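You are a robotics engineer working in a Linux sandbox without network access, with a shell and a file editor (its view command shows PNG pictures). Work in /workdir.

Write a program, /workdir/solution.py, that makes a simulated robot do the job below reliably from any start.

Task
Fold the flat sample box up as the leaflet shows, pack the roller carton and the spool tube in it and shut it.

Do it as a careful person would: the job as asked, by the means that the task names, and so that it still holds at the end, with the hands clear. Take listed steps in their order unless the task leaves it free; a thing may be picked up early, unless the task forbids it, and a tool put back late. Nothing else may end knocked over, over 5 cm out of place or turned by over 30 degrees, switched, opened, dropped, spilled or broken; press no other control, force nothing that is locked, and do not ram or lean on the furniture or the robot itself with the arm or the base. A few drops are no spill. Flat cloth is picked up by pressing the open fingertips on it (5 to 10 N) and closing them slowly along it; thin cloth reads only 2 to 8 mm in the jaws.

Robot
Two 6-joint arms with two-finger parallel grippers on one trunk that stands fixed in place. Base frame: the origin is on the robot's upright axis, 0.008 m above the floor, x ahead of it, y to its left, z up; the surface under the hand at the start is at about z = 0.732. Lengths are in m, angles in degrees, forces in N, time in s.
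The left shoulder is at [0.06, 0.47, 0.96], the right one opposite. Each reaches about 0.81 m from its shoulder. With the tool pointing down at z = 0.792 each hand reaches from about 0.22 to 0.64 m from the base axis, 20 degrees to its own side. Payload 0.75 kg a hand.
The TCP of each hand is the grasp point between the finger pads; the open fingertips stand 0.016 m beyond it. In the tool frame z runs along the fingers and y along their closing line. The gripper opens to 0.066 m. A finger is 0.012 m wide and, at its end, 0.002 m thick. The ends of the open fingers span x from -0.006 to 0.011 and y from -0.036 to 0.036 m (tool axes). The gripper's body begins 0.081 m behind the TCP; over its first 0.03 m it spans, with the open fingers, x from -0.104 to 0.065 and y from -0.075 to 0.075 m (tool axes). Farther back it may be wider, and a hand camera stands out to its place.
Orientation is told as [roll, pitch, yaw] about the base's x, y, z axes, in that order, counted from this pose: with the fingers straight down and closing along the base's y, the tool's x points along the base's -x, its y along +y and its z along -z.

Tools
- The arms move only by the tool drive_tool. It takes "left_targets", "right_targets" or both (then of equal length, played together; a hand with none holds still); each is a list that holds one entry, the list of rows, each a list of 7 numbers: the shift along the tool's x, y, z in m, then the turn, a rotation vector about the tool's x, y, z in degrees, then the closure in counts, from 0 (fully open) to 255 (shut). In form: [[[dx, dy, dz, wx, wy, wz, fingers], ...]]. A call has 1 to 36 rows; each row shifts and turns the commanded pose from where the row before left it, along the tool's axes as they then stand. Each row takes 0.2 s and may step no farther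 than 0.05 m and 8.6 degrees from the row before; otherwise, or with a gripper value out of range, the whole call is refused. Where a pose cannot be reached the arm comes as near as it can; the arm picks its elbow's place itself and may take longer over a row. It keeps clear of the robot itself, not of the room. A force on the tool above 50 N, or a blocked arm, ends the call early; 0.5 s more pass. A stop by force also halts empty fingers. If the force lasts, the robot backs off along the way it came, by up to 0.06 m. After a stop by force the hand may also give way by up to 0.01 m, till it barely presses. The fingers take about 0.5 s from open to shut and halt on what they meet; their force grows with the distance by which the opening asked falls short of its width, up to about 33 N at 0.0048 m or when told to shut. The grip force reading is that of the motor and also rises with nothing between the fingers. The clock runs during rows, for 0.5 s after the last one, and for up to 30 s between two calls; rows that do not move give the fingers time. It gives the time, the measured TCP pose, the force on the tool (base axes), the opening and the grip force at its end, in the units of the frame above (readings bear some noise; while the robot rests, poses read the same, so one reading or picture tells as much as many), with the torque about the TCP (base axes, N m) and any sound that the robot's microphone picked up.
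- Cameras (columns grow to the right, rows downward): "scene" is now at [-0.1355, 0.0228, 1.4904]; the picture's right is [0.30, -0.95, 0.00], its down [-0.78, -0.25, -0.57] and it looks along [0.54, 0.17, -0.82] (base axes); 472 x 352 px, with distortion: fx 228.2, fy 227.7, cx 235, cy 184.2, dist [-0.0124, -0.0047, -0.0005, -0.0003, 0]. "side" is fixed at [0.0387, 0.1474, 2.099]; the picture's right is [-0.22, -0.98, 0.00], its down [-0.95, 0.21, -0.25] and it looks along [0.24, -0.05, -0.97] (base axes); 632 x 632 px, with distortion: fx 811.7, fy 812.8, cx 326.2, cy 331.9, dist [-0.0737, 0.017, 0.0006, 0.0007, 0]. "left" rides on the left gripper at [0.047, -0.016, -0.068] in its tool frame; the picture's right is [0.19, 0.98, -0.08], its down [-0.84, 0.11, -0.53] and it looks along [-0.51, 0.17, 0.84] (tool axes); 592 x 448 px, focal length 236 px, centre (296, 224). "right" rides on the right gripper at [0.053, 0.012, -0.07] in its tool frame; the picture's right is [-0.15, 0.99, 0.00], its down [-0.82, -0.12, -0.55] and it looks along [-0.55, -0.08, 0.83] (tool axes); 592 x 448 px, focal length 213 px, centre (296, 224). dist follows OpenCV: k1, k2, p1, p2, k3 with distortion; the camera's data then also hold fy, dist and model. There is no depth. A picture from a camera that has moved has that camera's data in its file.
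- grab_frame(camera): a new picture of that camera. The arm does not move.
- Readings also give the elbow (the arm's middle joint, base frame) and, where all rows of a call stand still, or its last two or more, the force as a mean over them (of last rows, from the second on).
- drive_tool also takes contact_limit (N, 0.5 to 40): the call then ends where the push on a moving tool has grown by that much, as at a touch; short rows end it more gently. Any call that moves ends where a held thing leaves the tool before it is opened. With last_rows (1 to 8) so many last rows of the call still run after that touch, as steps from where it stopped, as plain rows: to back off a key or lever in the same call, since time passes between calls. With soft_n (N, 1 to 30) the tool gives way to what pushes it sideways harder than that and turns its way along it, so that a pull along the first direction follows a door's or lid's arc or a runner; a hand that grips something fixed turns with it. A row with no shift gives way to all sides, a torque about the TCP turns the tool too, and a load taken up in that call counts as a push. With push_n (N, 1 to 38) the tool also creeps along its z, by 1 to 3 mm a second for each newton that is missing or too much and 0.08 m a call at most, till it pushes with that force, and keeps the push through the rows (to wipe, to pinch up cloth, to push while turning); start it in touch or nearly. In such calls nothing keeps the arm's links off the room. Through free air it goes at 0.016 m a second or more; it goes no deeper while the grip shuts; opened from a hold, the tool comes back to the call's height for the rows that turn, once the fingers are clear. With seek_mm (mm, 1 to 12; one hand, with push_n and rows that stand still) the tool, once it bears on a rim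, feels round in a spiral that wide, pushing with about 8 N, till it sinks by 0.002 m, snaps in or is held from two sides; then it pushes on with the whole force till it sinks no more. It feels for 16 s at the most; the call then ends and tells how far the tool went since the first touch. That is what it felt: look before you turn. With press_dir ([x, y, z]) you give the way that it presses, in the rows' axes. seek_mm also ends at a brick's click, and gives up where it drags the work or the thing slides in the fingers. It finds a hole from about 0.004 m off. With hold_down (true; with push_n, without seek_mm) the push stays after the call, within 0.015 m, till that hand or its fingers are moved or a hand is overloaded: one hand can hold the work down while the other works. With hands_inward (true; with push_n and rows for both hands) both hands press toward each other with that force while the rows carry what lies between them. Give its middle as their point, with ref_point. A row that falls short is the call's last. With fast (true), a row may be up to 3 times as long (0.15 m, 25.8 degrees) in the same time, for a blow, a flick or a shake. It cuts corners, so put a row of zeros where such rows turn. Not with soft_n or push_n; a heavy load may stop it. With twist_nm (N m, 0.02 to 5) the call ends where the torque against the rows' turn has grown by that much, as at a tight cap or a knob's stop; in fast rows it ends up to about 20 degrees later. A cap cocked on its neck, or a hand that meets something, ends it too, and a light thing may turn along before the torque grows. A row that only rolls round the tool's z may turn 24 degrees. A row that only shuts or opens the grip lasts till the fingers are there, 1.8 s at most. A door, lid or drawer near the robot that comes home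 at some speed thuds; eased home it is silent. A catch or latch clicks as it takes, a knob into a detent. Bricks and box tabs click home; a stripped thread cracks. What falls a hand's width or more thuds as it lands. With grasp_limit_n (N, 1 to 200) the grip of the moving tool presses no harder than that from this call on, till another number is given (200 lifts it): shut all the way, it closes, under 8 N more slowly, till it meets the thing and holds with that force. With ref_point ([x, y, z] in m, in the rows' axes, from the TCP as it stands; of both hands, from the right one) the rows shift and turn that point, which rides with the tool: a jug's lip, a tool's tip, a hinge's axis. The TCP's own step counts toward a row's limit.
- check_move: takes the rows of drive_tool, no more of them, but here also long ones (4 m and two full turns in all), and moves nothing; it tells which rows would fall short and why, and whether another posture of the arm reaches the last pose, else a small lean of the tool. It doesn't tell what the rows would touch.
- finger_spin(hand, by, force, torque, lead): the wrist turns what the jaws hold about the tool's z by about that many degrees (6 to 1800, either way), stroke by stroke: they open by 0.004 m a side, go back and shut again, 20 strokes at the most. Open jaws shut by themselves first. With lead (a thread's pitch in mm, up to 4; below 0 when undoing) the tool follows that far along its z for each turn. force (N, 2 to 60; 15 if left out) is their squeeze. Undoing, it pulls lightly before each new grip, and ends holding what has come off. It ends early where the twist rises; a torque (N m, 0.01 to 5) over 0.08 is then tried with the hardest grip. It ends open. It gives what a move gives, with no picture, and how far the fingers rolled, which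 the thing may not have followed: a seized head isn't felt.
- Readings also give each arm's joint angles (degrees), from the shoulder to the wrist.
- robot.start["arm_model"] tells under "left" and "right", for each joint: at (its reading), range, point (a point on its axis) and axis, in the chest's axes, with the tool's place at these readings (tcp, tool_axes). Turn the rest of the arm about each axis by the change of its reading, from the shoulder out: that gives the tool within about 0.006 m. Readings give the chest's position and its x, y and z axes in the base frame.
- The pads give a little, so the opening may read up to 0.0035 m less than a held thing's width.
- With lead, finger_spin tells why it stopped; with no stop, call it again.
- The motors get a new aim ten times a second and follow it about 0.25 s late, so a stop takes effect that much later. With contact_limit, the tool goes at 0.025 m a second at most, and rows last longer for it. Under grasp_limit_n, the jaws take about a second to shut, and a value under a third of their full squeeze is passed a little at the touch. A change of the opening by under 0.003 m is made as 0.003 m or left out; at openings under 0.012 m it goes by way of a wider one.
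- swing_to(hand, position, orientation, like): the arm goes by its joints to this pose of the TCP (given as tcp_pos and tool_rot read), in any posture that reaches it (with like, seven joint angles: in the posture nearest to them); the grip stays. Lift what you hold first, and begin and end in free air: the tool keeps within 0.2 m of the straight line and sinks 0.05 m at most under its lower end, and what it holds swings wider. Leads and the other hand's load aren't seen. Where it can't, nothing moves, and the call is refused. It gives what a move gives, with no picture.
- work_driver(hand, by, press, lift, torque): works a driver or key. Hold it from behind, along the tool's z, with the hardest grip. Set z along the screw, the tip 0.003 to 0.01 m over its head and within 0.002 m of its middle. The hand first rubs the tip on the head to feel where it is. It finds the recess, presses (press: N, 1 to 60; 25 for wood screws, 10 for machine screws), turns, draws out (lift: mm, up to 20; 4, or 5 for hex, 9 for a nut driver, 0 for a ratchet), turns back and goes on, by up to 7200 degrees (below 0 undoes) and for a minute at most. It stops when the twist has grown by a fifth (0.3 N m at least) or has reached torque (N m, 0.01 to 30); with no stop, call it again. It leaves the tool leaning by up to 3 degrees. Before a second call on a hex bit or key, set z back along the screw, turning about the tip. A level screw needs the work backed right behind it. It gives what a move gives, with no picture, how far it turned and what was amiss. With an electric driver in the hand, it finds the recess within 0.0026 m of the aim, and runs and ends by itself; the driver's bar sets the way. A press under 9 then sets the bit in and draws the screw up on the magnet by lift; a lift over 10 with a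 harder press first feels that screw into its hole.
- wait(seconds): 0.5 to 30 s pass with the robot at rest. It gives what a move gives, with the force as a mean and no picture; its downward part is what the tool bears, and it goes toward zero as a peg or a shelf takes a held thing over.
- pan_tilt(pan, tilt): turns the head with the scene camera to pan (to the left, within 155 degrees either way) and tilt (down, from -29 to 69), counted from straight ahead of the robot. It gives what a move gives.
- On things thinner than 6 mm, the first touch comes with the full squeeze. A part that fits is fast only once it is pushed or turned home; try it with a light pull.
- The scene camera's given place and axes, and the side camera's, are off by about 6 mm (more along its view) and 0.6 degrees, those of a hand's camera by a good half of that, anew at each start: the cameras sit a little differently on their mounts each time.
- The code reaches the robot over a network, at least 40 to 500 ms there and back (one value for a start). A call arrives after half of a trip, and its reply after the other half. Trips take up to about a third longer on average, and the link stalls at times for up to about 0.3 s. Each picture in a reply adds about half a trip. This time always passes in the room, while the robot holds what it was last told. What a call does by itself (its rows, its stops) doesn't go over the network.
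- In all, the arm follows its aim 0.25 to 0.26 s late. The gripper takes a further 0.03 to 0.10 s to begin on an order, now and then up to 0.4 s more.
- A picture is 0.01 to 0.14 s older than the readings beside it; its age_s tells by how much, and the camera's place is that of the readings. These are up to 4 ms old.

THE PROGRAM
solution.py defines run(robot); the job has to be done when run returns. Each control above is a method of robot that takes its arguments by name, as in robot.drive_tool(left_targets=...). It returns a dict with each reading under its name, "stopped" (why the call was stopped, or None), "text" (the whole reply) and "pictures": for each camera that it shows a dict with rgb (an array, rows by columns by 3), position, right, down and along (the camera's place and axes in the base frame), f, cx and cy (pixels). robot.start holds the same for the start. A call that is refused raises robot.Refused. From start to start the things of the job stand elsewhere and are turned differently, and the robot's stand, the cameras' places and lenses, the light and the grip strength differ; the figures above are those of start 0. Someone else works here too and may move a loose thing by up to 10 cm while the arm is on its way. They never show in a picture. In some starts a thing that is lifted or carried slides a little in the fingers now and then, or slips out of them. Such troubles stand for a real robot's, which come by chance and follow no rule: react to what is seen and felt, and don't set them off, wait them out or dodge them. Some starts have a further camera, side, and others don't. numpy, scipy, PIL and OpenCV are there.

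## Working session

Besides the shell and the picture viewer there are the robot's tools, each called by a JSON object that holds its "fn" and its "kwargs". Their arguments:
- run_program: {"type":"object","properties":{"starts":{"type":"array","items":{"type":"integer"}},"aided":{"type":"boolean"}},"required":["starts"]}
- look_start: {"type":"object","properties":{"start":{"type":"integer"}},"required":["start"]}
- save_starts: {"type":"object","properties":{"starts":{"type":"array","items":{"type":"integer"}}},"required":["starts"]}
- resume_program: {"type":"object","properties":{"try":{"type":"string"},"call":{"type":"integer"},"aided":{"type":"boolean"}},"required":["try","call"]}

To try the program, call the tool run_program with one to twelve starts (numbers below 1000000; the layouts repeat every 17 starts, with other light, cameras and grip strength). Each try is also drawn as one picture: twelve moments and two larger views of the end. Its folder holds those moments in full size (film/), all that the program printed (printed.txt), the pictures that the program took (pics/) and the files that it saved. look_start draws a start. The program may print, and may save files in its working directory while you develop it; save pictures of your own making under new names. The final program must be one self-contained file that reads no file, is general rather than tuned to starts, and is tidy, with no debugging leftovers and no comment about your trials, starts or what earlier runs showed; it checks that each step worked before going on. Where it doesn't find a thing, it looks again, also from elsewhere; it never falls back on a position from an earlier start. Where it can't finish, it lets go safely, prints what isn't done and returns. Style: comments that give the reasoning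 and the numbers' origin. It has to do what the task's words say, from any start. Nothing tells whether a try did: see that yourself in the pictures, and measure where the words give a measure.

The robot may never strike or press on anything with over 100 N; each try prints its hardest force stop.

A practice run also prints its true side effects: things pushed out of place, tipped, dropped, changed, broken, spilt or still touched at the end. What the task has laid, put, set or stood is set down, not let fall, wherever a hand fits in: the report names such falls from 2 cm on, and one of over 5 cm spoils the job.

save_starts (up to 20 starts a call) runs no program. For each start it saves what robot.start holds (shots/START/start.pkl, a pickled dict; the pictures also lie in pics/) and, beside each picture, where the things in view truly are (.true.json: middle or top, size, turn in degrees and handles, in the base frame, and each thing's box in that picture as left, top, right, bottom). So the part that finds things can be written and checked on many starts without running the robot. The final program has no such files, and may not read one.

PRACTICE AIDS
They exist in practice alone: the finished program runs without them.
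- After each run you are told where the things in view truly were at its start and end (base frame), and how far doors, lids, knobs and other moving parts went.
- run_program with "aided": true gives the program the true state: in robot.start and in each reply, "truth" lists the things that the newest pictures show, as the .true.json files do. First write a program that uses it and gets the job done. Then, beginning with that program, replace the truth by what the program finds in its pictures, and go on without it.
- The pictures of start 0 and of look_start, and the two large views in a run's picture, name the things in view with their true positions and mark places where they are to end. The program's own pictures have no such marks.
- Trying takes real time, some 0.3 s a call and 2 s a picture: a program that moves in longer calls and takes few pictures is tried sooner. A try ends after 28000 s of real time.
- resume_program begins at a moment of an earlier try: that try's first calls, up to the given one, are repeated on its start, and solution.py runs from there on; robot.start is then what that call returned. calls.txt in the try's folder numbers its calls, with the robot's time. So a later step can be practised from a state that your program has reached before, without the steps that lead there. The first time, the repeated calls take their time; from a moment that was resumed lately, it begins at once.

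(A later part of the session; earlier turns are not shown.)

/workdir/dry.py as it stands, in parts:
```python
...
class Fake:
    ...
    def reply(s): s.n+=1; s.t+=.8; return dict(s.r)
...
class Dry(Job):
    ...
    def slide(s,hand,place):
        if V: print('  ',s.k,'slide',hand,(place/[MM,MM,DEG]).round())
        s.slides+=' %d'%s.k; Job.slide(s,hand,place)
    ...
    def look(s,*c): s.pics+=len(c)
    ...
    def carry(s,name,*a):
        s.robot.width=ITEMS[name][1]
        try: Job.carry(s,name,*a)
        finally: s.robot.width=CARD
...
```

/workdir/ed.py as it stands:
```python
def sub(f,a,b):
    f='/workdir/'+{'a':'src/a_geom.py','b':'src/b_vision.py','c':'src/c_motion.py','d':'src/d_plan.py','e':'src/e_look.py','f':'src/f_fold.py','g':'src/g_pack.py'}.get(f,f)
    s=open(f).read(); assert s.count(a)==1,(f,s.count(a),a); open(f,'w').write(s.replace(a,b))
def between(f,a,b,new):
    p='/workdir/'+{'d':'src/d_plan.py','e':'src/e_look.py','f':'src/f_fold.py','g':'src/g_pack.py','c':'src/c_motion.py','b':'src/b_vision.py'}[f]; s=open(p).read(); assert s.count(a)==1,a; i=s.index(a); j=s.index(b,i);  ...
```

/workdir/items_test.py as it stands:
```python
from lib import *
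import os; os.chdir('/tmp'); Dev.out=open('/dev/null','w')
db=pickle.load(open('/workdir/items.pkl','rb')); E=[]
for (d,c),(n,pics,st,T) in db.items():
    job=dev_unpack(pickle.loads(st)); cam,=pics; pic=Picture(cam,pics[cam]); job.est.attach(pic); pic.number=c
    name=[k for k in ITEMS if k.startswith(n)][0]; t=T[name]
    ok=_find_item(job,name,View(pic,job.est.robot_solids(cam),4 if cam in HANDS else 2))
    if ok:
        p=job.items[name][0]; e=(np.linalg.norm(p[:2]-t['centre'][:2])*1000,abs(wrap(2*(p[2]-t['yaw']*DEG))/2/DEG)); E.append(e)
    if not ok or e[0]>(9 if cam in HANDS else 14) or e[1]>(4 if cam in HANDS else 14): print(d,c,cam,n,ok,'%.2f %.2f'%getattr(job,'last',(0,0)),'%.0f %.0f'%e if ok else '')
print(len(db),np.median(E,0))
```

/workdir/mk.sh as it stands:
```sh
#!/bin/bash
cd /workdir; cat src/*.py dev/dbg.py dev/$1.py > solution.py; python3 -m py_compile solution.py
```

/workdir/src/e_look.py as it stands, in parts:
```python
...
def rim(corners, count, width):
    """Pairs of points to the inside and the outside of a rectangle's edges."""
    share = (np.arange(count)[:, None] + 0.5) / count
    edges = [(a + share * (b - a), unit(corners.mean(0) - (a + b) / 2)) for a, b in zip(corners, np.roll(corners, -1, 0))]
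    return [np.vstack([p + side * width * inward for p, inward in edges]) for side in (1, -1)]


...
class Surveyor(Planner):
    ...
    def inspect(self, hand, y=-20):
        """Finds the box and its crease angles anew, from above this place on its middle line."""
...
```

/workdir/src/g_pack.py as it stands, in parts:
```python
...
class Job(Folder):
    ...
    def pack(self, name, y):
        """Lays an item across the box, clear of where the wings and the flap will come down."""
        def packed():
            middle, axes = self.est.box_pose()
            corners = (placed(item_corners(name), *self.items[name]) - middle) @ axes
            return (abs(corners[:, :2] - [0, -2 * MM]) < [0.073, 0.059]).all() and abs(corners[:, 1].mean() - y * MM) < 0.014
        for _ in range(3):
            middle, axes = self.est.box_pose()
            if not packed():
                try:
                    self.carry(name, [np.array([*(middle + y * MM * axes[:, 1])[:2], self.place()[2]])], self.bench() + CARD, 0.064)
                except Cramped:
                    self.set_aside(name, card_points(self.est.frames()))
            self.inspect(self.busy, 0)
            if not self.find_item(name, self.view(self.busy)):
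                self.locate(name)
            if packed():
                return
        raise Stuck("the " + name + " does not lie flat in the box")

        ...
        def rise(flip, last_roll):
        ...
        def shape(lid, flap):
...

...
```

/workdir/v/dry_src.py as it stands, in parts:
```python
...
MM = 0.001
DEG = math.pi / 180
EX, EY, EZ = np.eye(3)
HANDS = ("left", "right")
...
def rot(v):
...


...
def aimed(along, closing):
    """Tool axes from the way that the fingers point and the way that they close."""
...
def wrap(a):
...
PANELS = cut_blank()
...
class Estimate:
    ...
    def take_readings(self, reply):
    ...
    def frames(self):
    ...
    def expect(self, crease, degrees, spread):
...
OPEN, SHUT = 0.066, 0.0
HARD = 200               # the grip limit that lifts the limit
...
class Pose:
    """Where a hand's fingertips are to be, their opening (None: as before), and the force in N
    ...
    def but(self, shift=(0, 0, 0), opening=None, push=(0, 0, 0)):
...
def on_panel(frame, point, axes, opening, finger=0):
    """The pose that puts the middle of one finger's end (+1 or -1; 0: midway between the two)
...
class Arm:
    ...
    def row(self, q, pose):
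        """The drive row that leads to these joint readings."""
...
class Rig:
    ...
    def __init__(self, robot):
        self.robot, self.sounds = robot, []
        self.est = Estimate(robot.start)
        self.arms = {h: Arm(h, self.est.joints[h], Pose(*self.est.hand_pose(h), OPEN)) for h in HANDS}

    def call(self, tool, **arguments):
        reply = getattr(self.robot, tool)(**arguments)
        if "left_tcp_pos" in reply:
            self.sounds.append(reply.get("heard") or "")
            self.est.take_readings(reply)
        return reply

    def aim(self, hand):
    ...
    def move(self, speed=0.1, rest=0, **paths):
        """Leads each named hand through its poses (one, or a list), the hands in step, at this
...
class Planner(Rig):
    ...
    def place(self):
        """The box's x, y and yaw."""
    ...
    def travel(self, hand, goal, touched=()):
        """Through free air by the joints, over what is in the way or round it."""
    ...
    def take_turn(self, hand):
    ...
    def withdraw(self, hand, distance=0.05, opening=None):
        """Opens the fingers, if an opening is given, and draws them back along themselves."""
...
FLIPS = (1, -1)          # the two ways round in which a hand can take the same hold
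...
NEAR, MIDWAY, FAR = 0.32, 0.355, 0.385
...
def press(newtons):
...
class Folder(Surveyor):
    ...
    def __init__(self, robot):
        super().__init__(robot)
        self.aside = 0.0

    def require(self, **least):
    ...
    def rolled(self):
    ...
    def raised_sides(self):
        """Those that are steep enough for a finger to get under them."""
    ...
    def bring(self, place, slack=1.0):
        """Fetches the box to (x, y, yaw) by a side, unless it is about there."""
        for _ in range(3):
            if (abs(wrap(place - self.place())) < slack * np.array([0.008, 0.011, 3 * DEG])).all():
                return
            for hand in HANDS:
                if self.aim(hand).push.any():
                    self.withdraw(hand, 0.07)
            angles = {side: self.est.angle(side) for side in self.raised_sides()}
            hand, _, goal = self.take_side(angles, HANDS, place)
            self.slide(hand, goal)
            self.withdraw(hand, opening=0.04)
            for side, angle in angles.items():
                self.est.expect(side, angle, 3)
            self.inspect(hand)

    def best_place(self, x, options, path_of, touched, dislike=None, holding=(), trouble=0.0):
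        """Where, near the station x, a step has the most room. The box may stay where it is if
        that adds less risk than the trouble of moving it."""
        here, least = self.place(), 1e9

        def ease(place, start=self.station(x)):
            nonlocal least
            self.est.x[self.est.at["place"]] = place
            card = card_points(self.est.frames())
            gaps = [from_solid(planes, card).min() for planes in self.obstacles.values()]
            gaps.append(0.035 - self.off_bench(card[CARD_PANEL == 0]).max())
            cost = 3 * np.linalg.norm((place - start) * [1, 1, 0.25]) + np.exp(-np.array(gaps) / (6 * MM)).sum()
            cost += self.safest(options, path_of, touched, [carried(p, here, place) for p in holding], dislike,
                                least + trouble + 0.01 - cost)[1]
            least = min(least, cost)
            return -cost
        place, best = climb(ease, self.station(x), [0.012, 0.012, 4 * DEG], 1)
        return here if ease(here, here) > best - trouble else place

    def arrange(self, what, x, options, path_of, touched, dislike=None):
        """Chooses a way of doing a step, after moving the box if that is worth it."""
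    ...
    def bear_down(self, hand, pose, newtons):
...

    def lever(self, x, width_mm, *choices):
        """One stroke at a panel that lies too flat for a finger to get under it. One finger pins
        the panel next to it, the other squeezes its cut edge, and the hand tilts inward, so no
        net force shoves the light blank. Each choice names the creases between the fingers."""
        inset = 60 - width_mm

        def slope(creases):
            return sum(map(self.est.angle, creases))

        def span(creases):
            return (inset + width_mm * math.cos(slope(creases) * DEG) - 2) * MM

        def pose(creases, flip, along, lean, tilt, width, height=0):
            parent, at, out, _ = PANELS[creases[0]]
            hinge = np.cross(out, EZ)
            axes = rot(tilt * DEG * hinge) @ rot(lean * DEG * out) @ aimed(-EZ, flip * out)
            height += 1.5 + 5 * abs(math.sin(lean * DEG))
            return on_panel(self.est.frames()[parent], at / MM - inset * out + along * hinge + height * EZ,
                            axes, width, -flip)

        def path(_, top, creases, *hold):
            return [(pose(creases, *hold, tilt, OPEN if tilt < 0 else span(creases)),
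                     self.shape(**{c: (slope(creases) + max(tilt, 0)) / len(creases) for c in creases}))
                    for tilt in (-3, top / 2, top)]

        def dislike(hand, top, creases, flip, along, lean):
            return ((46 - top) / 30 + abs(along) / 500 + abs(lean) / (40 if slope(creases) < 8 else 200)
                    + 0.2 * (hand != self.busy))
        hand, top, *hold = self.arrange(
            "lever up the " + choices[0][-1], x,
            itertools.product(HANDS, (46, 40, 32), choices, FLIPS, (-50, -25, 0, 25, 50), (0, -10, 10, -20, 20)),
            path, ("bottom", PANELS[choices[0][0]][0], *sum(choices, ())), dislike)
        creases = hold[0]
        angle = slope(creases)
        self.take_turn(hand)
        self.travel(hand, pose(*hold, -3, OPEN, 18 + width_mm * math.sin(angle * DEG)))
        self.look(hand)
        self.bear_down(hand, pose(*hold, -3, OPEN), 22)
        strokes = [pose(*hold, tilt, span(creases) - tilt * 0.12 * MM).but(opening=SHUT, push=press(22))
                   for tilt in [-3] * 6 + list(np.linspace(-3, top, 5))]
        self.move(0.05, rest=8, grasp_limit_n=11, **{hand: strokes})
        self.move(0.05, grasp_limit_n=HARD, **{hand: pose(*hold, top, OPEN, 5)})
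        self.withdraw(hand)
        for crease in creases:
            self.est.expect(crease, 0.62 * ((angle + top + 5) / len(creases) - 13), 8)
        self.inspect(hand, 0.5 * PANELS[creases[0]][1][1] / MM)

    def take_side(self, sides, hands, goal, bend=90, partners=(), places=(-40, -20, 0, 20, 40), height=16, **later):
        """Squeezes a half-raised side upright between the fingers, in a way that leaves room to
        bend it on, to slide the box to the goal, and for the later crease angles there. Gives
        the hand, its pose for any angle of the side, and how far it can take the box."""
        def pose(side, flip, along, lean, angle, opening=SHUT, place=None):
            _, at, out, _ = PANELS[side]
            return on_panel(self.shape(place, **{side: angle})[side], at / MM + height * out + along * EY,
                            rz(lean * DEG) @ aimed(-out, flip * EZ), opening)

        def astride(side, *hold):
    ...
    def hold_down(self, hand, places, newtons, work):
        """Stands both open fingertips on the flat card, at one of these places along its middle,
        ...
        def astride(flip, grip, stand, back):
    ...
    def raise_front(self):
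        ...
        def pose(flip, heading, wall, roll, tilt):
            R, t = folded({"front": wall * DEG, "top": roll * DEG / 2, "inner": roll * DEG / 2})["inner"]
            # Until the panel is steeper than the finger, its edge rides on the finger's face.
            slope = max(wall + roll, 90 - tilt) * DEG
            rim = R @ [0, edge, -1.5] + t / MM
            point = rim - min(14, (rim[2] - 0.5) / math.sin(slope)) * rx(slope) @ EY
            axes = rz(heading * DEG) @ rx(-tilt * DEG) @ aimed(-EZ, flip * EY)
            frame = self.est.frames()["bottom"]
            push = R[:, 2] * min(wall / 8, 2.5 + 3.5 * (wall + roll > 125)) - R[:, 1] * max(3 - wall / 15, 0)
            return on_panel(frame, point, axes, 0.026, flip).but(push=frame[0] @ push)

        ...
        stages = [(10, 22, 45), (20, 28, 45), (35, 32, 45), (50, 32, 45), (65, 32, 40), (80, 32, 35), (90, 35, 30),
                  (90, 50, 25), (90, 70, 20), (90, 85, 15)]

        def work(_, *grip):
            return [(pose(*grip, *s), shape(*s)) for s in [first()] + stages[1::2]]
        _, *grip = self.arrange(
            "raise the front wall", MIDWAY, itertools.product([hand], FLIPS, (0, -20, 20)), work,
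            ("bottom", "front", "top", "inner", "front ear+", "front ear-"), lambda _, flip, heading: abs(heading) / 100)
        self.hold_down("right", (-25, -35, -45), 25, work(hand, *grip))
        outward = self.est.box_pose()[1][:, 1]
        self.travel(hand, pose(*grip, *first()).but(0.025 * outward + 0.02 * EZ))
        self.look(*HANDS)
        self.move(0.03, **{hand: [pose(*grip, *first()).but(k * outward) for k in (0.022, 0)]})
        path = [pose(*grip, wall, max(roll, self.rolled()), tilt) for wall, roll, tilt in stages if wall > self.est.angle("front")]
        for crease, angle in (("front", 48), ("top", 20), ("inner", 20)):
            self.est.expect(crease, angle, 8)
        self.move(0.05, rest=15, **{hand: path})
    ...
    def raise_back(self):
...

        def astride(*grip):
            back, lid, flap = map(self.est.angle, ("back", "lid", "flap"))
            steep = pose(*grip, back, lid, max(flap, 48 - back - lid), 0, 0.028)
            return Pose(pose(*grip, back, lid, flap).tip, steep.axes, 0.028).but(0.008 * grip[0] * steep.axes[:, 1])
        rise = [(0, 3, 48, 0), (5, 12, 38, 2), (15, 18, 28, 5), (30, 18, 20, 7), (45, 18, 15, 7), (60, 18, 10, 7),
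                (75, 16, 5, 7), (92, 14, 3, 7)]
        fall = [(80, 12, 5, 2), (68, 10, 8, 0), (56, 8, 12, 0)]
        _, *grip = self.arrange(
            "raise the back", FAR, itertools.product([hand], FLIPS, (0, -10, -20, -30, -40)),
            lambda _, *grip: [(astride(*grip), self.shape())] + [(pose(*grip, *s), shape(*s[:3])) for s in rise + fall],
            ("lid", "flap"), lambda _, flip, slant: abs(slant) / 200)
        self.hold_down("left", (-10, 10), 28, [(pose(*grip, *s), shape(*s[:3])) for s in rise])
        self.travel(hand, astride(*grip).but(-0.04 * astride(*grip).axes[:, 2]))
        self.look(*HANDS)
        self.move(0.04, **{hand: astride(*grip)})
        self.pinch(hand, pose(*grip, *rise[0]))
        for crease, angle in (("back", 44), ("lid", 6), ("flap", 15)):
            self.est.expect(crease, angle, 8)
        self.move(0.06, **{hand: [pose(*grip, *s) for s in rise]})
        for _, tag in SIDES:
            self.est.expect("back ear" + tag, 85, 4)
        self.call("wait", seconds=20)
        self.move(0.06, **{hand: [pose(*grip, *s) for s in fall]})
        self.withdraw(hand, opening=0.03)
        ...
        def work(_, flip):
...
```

```bash
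cd /workdir && ls runs | tail -25; tail -n 45 runs/040_start0/solution.py 2>/dev/null || ls runs/040_start0; cat ed.py; cat dryall.sh; nproc
```

```text
025_start15
026_start15
027_start15
028_start15
029_start15
030_start15
031_start15
032_start15
033_start0
033_start14
033_start2
033_start5
034_start0
035_start0
035_start2
035_start3
035_start5
035_start7
035_start9
036_start0
037_start0
038_start3
039_start0
040_start0
041_start3
            mishap = job.attempt(step)
            if mishap: say('FAILED', mishap); print('FAILED', number); return
            checkpoint(job, number + 1)
        job.let_go(); say('DONE', Dev.mishaps); print('DONE')
    except Exception as e: say('EXC', traceback.format_exc()[-30 if isinstance(e, SystemError) else -700:]); print("EXC")
    finally: pickle.dump(Dev.log, open('log.pkl', 'wb'))
def restore_log(robot, name, call):
    """state at the picture that follows this call"""
    log = pickle.load(open('/workdir/runs/%s/log.pkl' % name, 'rb'))
    for e in log:
        if e[0] <= call:
            Dev.truth = {**Dev.truth, **true_angles(e[3])}
            for t in e[3].get('truth', []):
                if 'centre' in t: Dev.things[t['name']] = t
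    rig = dev_unpack(pickle.loads([e for e in log if e[0] == call + 1][0][4])); rig.robot = robot; Dev.calls = call
    return rig
def run(robot):
    name = os.path.basename(os.getcwd()).split('_')[1]
    call, hand, hold = {'start0': (46, 'left', (('side+',), 1, -50, 0)), 'start3': (124, 'left', (('side-',), -1, 50, 0)), 'start9': (119, 'right', (('side+',), -1, 50, 0)), 'start2': (71, 'right', (('side+',), -1, -25, 0))}[name]
    self = restore_log(robot, '035_' + name, call); Dev.more = True
    width_mm, inset = 48.2, 11.8
    def pose(creases, flip, along, lean, tilt, width, height=0, inset=11.8):
        parent, at, out, _ = PANELS[creases[0]]
        hinge = np.cross(out, EZ)
        axes = rot(tilt * DEG * hinge) @ rot(lean * DEG * out) @ aimed(-EZ, flip * out)
        height += 1.5 + 5 * abs(math.sin(lean * DEG))
        return on_panel(self.est.frames()[parent], at / MM - inset * out + along * hinge + height * EZ, axes, width, -flip)
    self.look(hand)
    try:
        def note(): say('      side %.1f' % Dev.truth[hold[0][0]]); return Dev.truth[hold[0][0]]
        for g, n in ((4, 40), (11, 65), (20, 80)):
            say('grip', g, n); t0 = -3.5
            self.bear_down(hand, pose(*hold, t0, OPEN, 0, 14), 10)
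            self.move(0.05, rest=2, grasp_limit_n=g, **{hand: pose(*hold, t0, 0.061, 0, 13).but(push=press(10))})
            self.move(0.05, rest=6, grasp_limit_n=g, **{hand: [pose(*hold, -2, 0.061, 0, 13).but(push=press(n * k)) for k in (.5, 1, 1)] + [pose(*hold, -2, 0.059).but(opening=0.044, push=press(n))]}); note()
            try:
              for tilt in (8, 10, 12, 14, 16, 18, 21, 24):
                self.move(0.05, go_on=0, **{hand: pose(*hold, tilt, 0.058).but(opening=0.044, push=press(n))})
                if note() < tilt - 2: break
              else: break
            except Stuck as e: say(e)
            self.move(0.05, grasp_limit_n=HARD, **{hand: [self.aim(hand).but(0.004 * EZ), pose(*hold, 0, OPEN, 5), pose(*hold, -3, OPEN, 18)]})
            self.look(hand)
    except Stuck as e: say(e)
    pickle.dump(Dev.log, open('log.pkl', 'wb'))
def sub(f,a,b):
    f='/workdir/'+{'a':'src/a_geom.py','b':'src/b_vision.py','c':'src/c_motion.py','d':'src/d_plan.py','e':'src/e_look.py','f':'src/f_fold.py','g':'src/g_pack.py'}.get(f,f)
    s=open(f).read(); assert s.count(a)==1,(f,s.count(a),a); open(f,'w').write(s.replace(a,b))
def between(f,a,b,new):
    p='/workdir/'+{'d':'src/d_plan.py','e':'src/e_look.py','f':'src/f_fold.py','g':'src/g_pack.py','c':'src/c_motion.py','b':'src/b_vision.py'}[f]; s=open(p).read(); assert s.count(a)==1,a; i=s.index(a); j=s.index(b,i); open(p,'w').write(s[:i]+new+s[j:])
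#!/bin/bash
cd /workdir; (timeout 570 python3 dry.py 0 1 2 3 4 5 6 7 > v/d1.txt 2>&1 & timeout 570 python3 dry.py 8 9 10 11 12 13 14 15 16 > v/d2.txt 2>&1; wait); cat v/d1.txt v/d2.txt | cut -c1-130 | awk '/START/{s=$2; next} /calls/{next} {print s ":" $0}'
2
```

```bash
cd /workdir && cat runs/040_start0/out.txt | cut -c1-170 | tail -32; cat dry.py
```

```text
      side 15.1
53 dr t97 L b[102.5 48.1 7.5] e[-0.6 1.5 -0.0] F[9.0 -3.4 15.8] w58.7 T[-0.3 3.8 -0.8] g3  side+=18 
      side 17.7
54 dr t98 L b[102.1 47.9 8.0] e[-0.7 1.3 -0.5] F[11.7 -5.5 12.7] w58.6 T[-0.0 4.6 -0.5] g2   
      side 19.6
55 dr t99 L b[101.7 48.2 9.2] e[-0.9 1.6 -0.3] F[12.5 -4.3 12.6] w58.3 T[0.6 3.9 -1.1] g2  side+=22 
      side 22.2
56 dr t100 L b[94.4 48.4 7.6] e[-7.9 1.8 -2.8] F[0.6 0.2 17.7] w44.8 T[1.0 3.1 -0.0] g0  side+=5 
      side 5.0
57 dr t102 L b[106.6 45.8 17.3] e[-1.1 -0.8 -0.5] F[-6.2 2.2 -0.1] w66.0 T[0.2 -0.8 -0.4] g0   
   fit left 0.86 [2.5 -2.3 2.2] -0.3 side+=0(5)
grip 11 65
59 dr t104 L b[104.5 46.0 -1.2] e[-0.9 -0.6 -0.7] F[-3.4 2.5 8.3] w65.6 T[0.0 -1.8 0.6] g0   
60 dr t106 L b[105.1 46.2 -1.4] e[1.1 -0.4 -1.1] F[5.9 -2.9 1.7] w60.2 T[0.2 -1.9 -0.6] g1   
61 dr t109 L b[104.3 46.6 -1.2] e[0.1 -0.0 -1.7] F[6.2 -3.4 32.1] w58.7 T[-0.5 7.5 0.7] g9   
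      side 5.3
62 dr t110 L b[103.4 46.5 4.4] e[-0.0 -0.1 -1.1] F[15.3 -7.0 27.4] w58.0 T[1.5 4.9 -0.7] g9  side+=18 
      side 17.7
63 dr t111 L b[103.2 46.6 5.3] e[-0.0 0.0 -1.3] F[19.5 -8.8 25.2] w57.8 T[1.9 6.2 -0.7] g9   
      side 20.1
64 dr t113 L b[102.8 46.8 6.3] e[-0.2 0.2 -1.2] F[17.3 -7.8 27.9] w57.6 T[1.9 6.3 -1.0] g9  side+=23 
      side 22.6
65 dr t114 L b[102.6 46.9 7.1] e[-0.3 0.3 -1.5] F[20.0 -8.6 27.5] w57.5 T[0.8 5.9 -1.6] g9   
      side 24.5
66 dr t115 L b[102.1 46.7 8.5] e[-0.5 0.1 -1.0] F[18.1 -7.4 27.3] w57.2 T[1.9 5.6 -1.7] g9  side+=27 
      side 27.2
67 dr t116 L b[101.2 47.0 9.3] e[-1.1 0.4 -1.1] F[19.3 -8.9 25.7] w57.0 T[0.6 4.8 -2.1] g8   
      side 29.3
68 dr t117 L b[100.8 46.6 10.7] e[-1.0 -0.0 -1.2] F[19.7 -9.8 25.9] w56.6 T[0.0 3.7 -2.2] g9  side+=33 
      side 33.1
69 dr t119 L b[100.2 46.8 11.9] e[-1.0 0.2 -1.4] F[18.8 -8.3 27.0] w56.2 T[1.0 3.1 -2.0] g9  side+=36 
      side 36.5
"""dry.py start... : kinematic dry run; things are found in the start's own scene picture, creases go as expected"""
import sys,glob,pickle,time,traceback
src=''.join(open(f).read() for f in sorted(glob.glob('/workdir/src/*.py')))
open('/workdir/v/dry_src.py','w').write(src); exec(compile(src,'/workdir/v/dry_src.py','exec'))
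from util import truth
V='-v' in sys.argv
class Fake:
    class Refused(Exception): pass
    def __init__(s,i):
        s.start=pickle.load(open('/workdir/shots/%d/start.pkl'%i,'rb')); s.r={k:v for k,v in s.start.items() if k not in('pictures','truth')}; s.r['stopped']=None; s.r['heard']='click'; s.n=0; s.t=0; s.width=CARD
    def reply(s): s.n+=1; s.t+=.8; return dict(s.r)
    def swing_to(s,hand,position,orientation,like): s.r[hand+'_tcp_pos']=position; s.r[hand+'_tool_rot']=orientation; return s.reply()
    def wait(s,seconds): s.t+=seconds; return s.reply()
    def pan_tilt(s,**k): return s.reply()
    def drive_tool(s,**k):
        assert len({len(k[h+'_targets'][0]) for h in HANDS if h+'_targets' in k})==1
        for h in HANDS:
            if h+'_targets' not in k: continue
            p=np.array(s.r[h+'_tcp_pos']); R=Rotation.from_euler('xyz',s.r[h+'_tool_rot'],degrees=True).as_matrix()@DOWN
            for row in k[h+'_targets'][0]:
                if np.linalg.norm(row[:3])>.05 or np.linalg.norm(row[3:6])>8.6: raise s.Refused('row %.3f %.1f'%(np.linalg.norm(row[:3]),np.linalg.norm(row[3:6])))
                p=p+R@row[:3]; R=R@rot(np.array(row[3:6])*DEG)
            s.t+=.2*len(k[h+'_targets'][0])
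            s.r[h+'_tcp_pos']=p.tolist(); s.r[h+'_tool_rot']=Rotation.from_matrix(R@DOWN).as_euler('xyz',degrees=True).tolist()
            s.r[h+'_gripper_width']=max(OPEN*(1-row[6]/255),s.width)
        return s.reply()
class Dry(Job):
    pics=0
    def choose_station(s):
        import os
        Job.choose_station(s)
        if 'ST' in os.environ: s.aside=eval(os.environ['ST'])
    def slide(s,hand,place):
        if V: print('  ',s.k,'slide',hand,(place/[MM,MM,DEG]).round())
        s.slides+=' %d'%s.k; Job.slide(s,hand,place)
    slides=''
    def view(s,c): s.pics+=1
    def look(s,*c): s.pics+=len(c)
    def try_fit(s,v): return True
    def match_silhouettes(s,*a): pass
    def find_item(s,n,v): return True
    def calibrate(s,hand,ways):
        s.take_turn(hand)
        for way in ways:
            middle,axes=s.est.box_pose(); s.go_and_view(hand,middle+axes[:,1]*(.04 if hand=='left' else -.07),*way); s.pics+=1
    def carry(s,name,*a):
        s.robot.width=ITEMS[name][1]
        try: Job.carry(s,name,*a)
        finally: s.robot.width=CARD
    def survey(s):
        pic=Picture('scene',s.robot.start['pictures']['scene']); s.est.attach(pic); view=View(pic,s.est.robot_solids('scene'),2)
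        assert s.find_box(view,range(-180,180,6)) and Job.try_fit(s,[view])
        view=View(pic,s.est.robot_solids('scene'),2)
        foot,_=view.find_outline(view.pic.light/0.4,functools.partial(rim,LEAFLET,10),s.bench(),range(-90,91,6))
        s.obstacles['leaflet']=solid(placed(np.r_[LEAFLET,LEAFLET[:2]+[.19,0,0]],foot,s.bench()))
        s.bench_edges=bench_outline(view,placed(EDGE_POINT,s.place(),0),placed(card_outline(s.est,view.pic,.025)[1],s.place(),s.bench()),s.bench())
        for n in ITEMS: t=s.T[n]; s.put_item(n,np.array([*t['centre'][:2],t['yaw']*DEG]))
        for h in HANDS: s.swing(h,PARKED[h])
        s.calibrate('left',[(0.32,15,0),(0.24,30,-60),(0.22,15,30)])
    def choose(s,what,options,path_of,touched=(),partner=(),dislike=None,limit=2.5):
        t0=time.process_time(); options=list(options)
        try: o=Job.choose(s,what,options,path_of,touched,partner,dislike,limit); bad=''
        except Stuck: o=Job.choose(s,what,options,path_of,touched,partner,dislike,1e12); bad='NO ROOM'
        m={}
        for p,f in path_of(*o):
            for n,v in s.margins(o[0],p,f,touched,partner): m[n]=min(m.get(n,99),v)
        if bad or min(m.values())<(0 if not V else 5) or V and not what.startswith(('move the','look from')):
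            print('  ',s.k,bad,what,*(x if isinstance(x,(str,tuple,dict,type(None))) else '%g'%round(float(x),3) for x in o),'|',*('%s=%.0f'%nv for nv in m.items() if nv[1]<(15 if V else 5)),'%.0fs'%(time.process_time()-t0),flush=True)
        return o
for i in [int(a) for a in sys.argv[1:] if a.isdigit()]:
    t0=time.process_time(); job=Dry(Fake(i)); job.T=truth(i); print('START',i)
    for job.k,(name,step) in enumerate(job.steps()):
        try: step()
        except (Stuck,Fake.Refused) as e: print('  ',job.k,'STUCK',e,'>'.join(f.name for f in traceback.extract_tb(sys.exc_info()[2])[1:])); job.let_go()
        except Exception: print(traceback.format_exc()[-800:]); break
    job.let_go(); print('   calls',job.robot.n,'pics',job.pics,'t %.0f cpu %.0f'%(job.robot.t,time.process_time()-t0),'station',round(job.aside,3),job.slides,flush=True)
```

```bash
cd /workdir && cat > /tmp/p1.py <<'E'
from ed import *
between('f', '    def lever(self, x, width_mm, *choices):', '    def take_side(', '''    def lever(self, x, width_mm, *choices):
        """One stroke at a panel that lies too flat for a finger to get under it. One finger pins
        the panel next to it, the other squeezes its cut edge, and the hand tilts inward, so no
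        net force shoves the light blank. Each choice names the creases between the fingers."""
        inset = 60 - width_mm

        def slope(creases):
            return sum(map(self.est.angle, creases))

        def span(creases):
            return (inset + width_mm * math.cos(slope(creases) * DEG)) * MM

        def pose(creases, flip, along, lean, tilt, width, height=0, farther=0):
            parent, at, out, _ = PANELS[creases[0]]
            hinge = np.cross(out, EZ)
            axes = rot(tilt * DEG * hinge) @ rot(lean * DEG * out) @ aimed(-EZ, flip * out)
            height += 1.5 + 5 * abs(math.sin(lean * DEG))
            return on_panel(self.est.frames()[parent], at / MM - (inset + farther) * out + along * hinge + height * EZ,
                            axes, width, -flip)

        def path(_, top, creases, *hold):
            return [(pose(creases, *hold, tilt, OPEN if tilt < 0 else span(creases) - 2 * MM),
                     self.shape(**{c: (slope(creases) + max(tilt, 0)) / len(creases) for c in creases}))
                    for tilt in (-3, top / 2, top)]

        def dislike(hand, top, creases, flip, along, lean):
            return ((40 - top) / 20 + abs(along) / 500 + abs(lean) / (40 if slope(creases) < 8 else 200)
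                    + 0.2 * (hand != self.busy))
        # Tilted by over 40 degrees, the sharp fingertip would dig into the card.
        hand, top, *hold = self.arrange(
            "lever up the " + choices[0][-1], x,
            itertools.product(HANDS, (40, 32), choices, FLIPS, (-50, -25, 0, 25, 50), (0, -10, 10, -20, 20)),
            path, ("bottom", PANELS[choices[0][0]][0], *sum(choices, ())), dislike)
        creases = hold[0]
        angle, width, grip = slope(creases), span(creases), 9 + 4 * min(self.slips, 2)
        self.take_turn(hand)
        self.travel(hand, pose(*hold, -3.5, OPEN, 18 + width_mm * math.sin(angle * DEG), 2))
        self.look(hand)
        # The pinning finger slides while the jaws close, so it presses hard only after that.
        self.bear_down(hand, pose(*hold, -3.5, OPEN, 0, 2), 10)
        self.move(0.05, rest=2, **{hand: pose(*hold, -3.5, width + MM, 0, 1).but(push=press(10))})
        self.move(0.05, rest=3, **{hand: [pose(*hold, -2, width + MM, 0, 1).but(push=press(n)) for n in (25, 40)]})
        # The arm gives more in some postures than in others; the pin needs a true 30 N.
        pin = np.clip(40 + (30 - self.force[hand][2]) / 0.7, 35, 65)

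        def stroke(tilt, share):
            return pose(*hold, tilt, width - (1.5 + 0.1 * tilt) * MM).but(opening=width - 16 * MM, push=press(share * pin))
        tilts = [-2] * 7 + list(np.linspace(-2, top, 12))
        self.move(0.05, rest=12, grasp_limit_n=grip, **{hand: [stroke(t, np.interp(t, (22, 40), (1, 0.6))) for t in tilts]})
        held = self.est.opening[hand] > width - 14 * MM
        self.move(0.05, **{hand: stroke(20, 0.25)})
        self.move(0.05, grasp_limit_n=HARD, **{hand: [pose(*hold, 20, width - 2 * MM, 1), pose(*hold, 20, width, 4),
                                                      pose(*hold, 20, OPEN, 6)]})
        self.withdraw(hand)
        self.slips += not held
        for crease in creases:
            self.est.expect(crease, 0.62 * ((angle + top + 10) / len(creases) - 13) if held else angle + 3, 8)
        self.inspect(hand, 0.5 * PANELS[creases[0]][1][1] / MM)
        return held

''')
sub('f', "        self.aside = 0.0\n", "        self.aside, self.slips, self.edge_is_up = 0.0, 0, False\n")
sub('c', "        self.robot, self.sounds = robot, []\n", "        self.robot, self.sounds, self.force = robot, [], {}\n")
sub('c', "            self.est.take_readings(reply)\n", "            self.force = {hand: np.array(reply.get(hand + \"_mean force\", reply[hand + \"_force\"])) for hand in HANDS}\n            self.est.take_readings(reply)\n")
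between('f', '        """Fetches the box to (x, y, yaw) by a side, unless it is about there."""', '    def best_place(', '''        """Fetches the box to (x, y, yaw) by a side, as nearly as there is room for."""
        for wider in (1, 2, 3):
            if (abs(wrap(place - self.place())) < max(slack, wider) * np.array([0.008, 0.011, 3 * DEG])).all():
                return
            for hand in HANDS:
                if self.aim(hand).push.any():
                    self.withdraw(hand, 0.07)
            angles = {side: self.est.angle(side) for side in self.raised_sides()}
            try:
                hand, _, goal = self.take_side(angles, HANDS, place)
            except Cramped:
                return
            self.slide(hand, goal)
            self.withdraw(hand, opening=0.04)
            for side, angle in angles.items():
                self.est.expect(side, angle, 3)
            self.inspect(hand)

''')
sub('f', '''        for _ in range(3):
            if self.est.angle("front") + self.rolled() < 14:
                self.lever(MIDWAY, 53, ("top", "inner"))
''', '''        for _ in range(3):
            # A second stroke would soften the outer crease, and the wall would roll at that alone.
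            self.edge_is_up = self.edge_is_up or self.lever(MIDWAY, 53, ("top", "inner"))
''')
sub('f', "rim - min(14, (rim[2] - 0.5)", "rim - min(27, (rim[2] - 0.5)")
sub('f', "min(wall / 8, 2.5 + 3.5 * (wall + roll > 125))", "min(wall / 7.5, 3.5 + 8.5 * (wall + roll > 125))")
sub('f', "on_panel(frame, point, axes, 0.026, flip)", "on_panel(frame, point, axes, 0.036, flip)")
sub('f', '''        self.hold_down("right", (-25, -35, -45), 25, work(hand, *grip))''', '''        self.hold_down("right", (-25, -35, -45), 32, work(hand, *grip))''')
sub('f', '''        def astride(*grip):
            back, lid, flap = map(self.est.angle, ("back", "lid", "flap"))
            steep = pose(*grip, back, lid, max(flap, 48 - back - lid), 0, 0.028)
            return Pose(pose(*grip, back, lid, flap).tip, steep.axes, 0.028).but(0.008 * grip[0] * steep.axes[:, 1])
''', '''        def astride(away, *grip):
            """The hand clears the bench only at 48 degrees, but it comes along the flap as that lies."""
            back, lid, flap = map(self.est.angle, ("back", "lid", "flap"))
            steep = pose(*grip, back, lid, max(flap, 48 - back - lid))
            shift = 0.005 * grip[0] * steep.axes[:, 1] - away * self.est.frames()["flap"][0][:, 1]
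            return Pose(pose(*grip, back, lid, flap).tip + shift, steep.axes, 0.028)
''')
sub('f', "lambda _, *grip: [(astride(*grip), self.shape())] + [(pose", "lambda _, *grip: [(astride(0.014, *grip), self.shape())] + [(pose")
sub('f', '''        self.travel(hand, astride(*grip).but(-0.04 * astride(*grip).axes[:, 2]))
        self.look(*HANDS)
        self.move(0.04, **{hand: astride(*grip)})
''', '''        self.travel(hand, astride(0.045, *grip))
        self.look(*HANDS)
        self.move(0.04, **{hand: [astride(0.035, *grip), astride(0.014, *grip), pose(*grip, *rise[0], 0.022)]})
''')
E
python3 /tmp/p1.py; sed -i 's/^from lib import \*/from lib import *\nimport lib; _find_item = lib._find_item/' items_test.py; cat lib.py | head -20; cat items_test.py; timeout 300 python3 dry.py 0 3 | cut -c1-150
```

```text
import glob,pickle,sys,json,time
from util import truth,start,sheet,gam
for f in sorted(glob.glob('/workdir/src/*.py'))+['/workdir/dev/dbg.py']: exec(compile(open(f).read(),f,'exec'))
np.set_printoptions(suppress=True,precision=1,linewidth=200)
from lib import *
import lib; _find_item = lib._find_item
import os; os.chdir('/tmp'); Dev.out=open('/dev/null','w')
db=pickle.load(open('/workdir/items.pkl','rb')); E=[]
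for (d,c),(n,pics,st,T) in db.items():
    job=dev_unpack(pickle.loads(st)); cam,=pics; pic=Picture(cam,pics[cam]); job.est.attach(pic); pic.number=c
    name=[k for k in ITEMS if k.startswith(n)][0]; t=T[name]
    ok=_find_item(job,name,View(pic,job.est.robot_solids(cam),4 if cam in HANDS else 2))
    if ok:
        p=job.items[name][0]; e=(np.linalg.norm(p[:2]-t['centre'][:2])*1000,abs(wrap(2*(p[2]-t['yaw']*DEG))/2/DEG)); E.append(e)
    if not ok or e[0]>(9 if cam in HANDS else 14) or e[1]>(4 if cam in HANDS else 14): print(d,c,cam,n,ok,'%.2f %.2f'%getattr(job,'last',(0,0)),'%.0f %.0f'%e if ok else '')
print(len(db),np.median(E,0))
START 0
   2 STUCK a side does not stay up first_side>raise_side
   3 STUCK a side does not stay up second_side>raise_side
   calls 409 pics 165 t 1288 cpu 38 station 0.0  3 4 7 9 9 12
START 3
   2 STUCK a side does not stay up first_side>raise_side
   3 STUCK a side does not stay up second_side>raise_side
   calls 419 pics 168 t 1324 cpu 36 station 0.0  3 4 7 9 12
```

```bash
cd /workdir && python3 - <<'E'
from ed import *
sub('dry.py',"    def carry(s,name,*a):","    def lever(s,*a):\n        s.robot.lev=True\n        try: return Job.lever(s,*a)\n        finally: s.robot.lev=False\n    def carry(s,name,*a):")
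sub('dry.py',"max(OPEN*(1-row[6]/255),s.width)","max(OPEN*(1-row[6]/255),.05 if getattr(s,'lev',0) and row[6]<250 else s.width)")
E
timeout 200 python3 items_test.py; ./dryall.sh
```

```text
runs/033_start0 16 scene rolle False 0.79 0.29 
runs/033_start0 18 left rolle False 0.79 0.29 
runs/033_start14 16 scene rolle False 0.85 0.20 
runs/033_start14 18 left rolle False 0.85 0.20 
2:   11  carry the spool tube left (-1, 15, -22, 0) 0 0 | roller carton=-1 0s
4:   9  bend the wing- right -1 (-106, -228, 55) {} | deck=-0 0s
4:   9  bend the wing- right -1 (-106, -228, 55) {} | deck=-0 0s
5:   7  roll the front wall left -1 | wrist=-2 0s
5:   7  move the left hand left 0 0 | wrist=-2 0sTraceback (most recent call last):
  File "/workdir/items_test.py", line 11, in <module>
    if not ok or e[0]>(9 if cam in HANDS else 14) or e[1]>(4 if cam in HANDS else 14): print(d,c,cam,n,ok,'%.2f %.2f'%getattr(job,'last',(0,0)),'%.0f %.0f'%e if ok else '')
                                                                                                          ~~~~~~~~~~~^~~~~~~~~~~~~~~~~~~~~~~~~~
TypeError: not enough arguments for format string
```

```bash
cd /workdir && sed -i "s/    ok=_find_item/    job.last=(0,0); ok=_find_item/" items_test.py && timeout 300 python3 items_test.py; ./mk.sh full
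```

```text
runs/033_start0 16 scene rolle False 0.79 0.29 
runs/033_start0 18 left rolle False 0.00 0.00 
runs/033_start14 16 scene rolle False 0.85 0.20 
runs/033_start14 18 left rolle False 0.00 0.00 
runs/033_start2 29 scene spool False 0.00 0.00 
runs/033_start2 31 left spool True 0.68 1.01 13 0
runs/033_start2 37 left spool True 0.64 1.00 9 0
runs/033_start2 44 scene spool False 0.93 0.49 
runs/033_start2 48 left rolle True 0.77 1.00 9 1
runs/033_start2 50 left rolle True 0.73 1.00 10 0
runs/033_start5 16 scene rolle False 0.26 1.06 
runs/035_start2 30 scene spool True 0.96 1.13 14 2
runs/035_start7 22 left spool True 0.67 0.73 11 0
90 [4.5 1. ]
```

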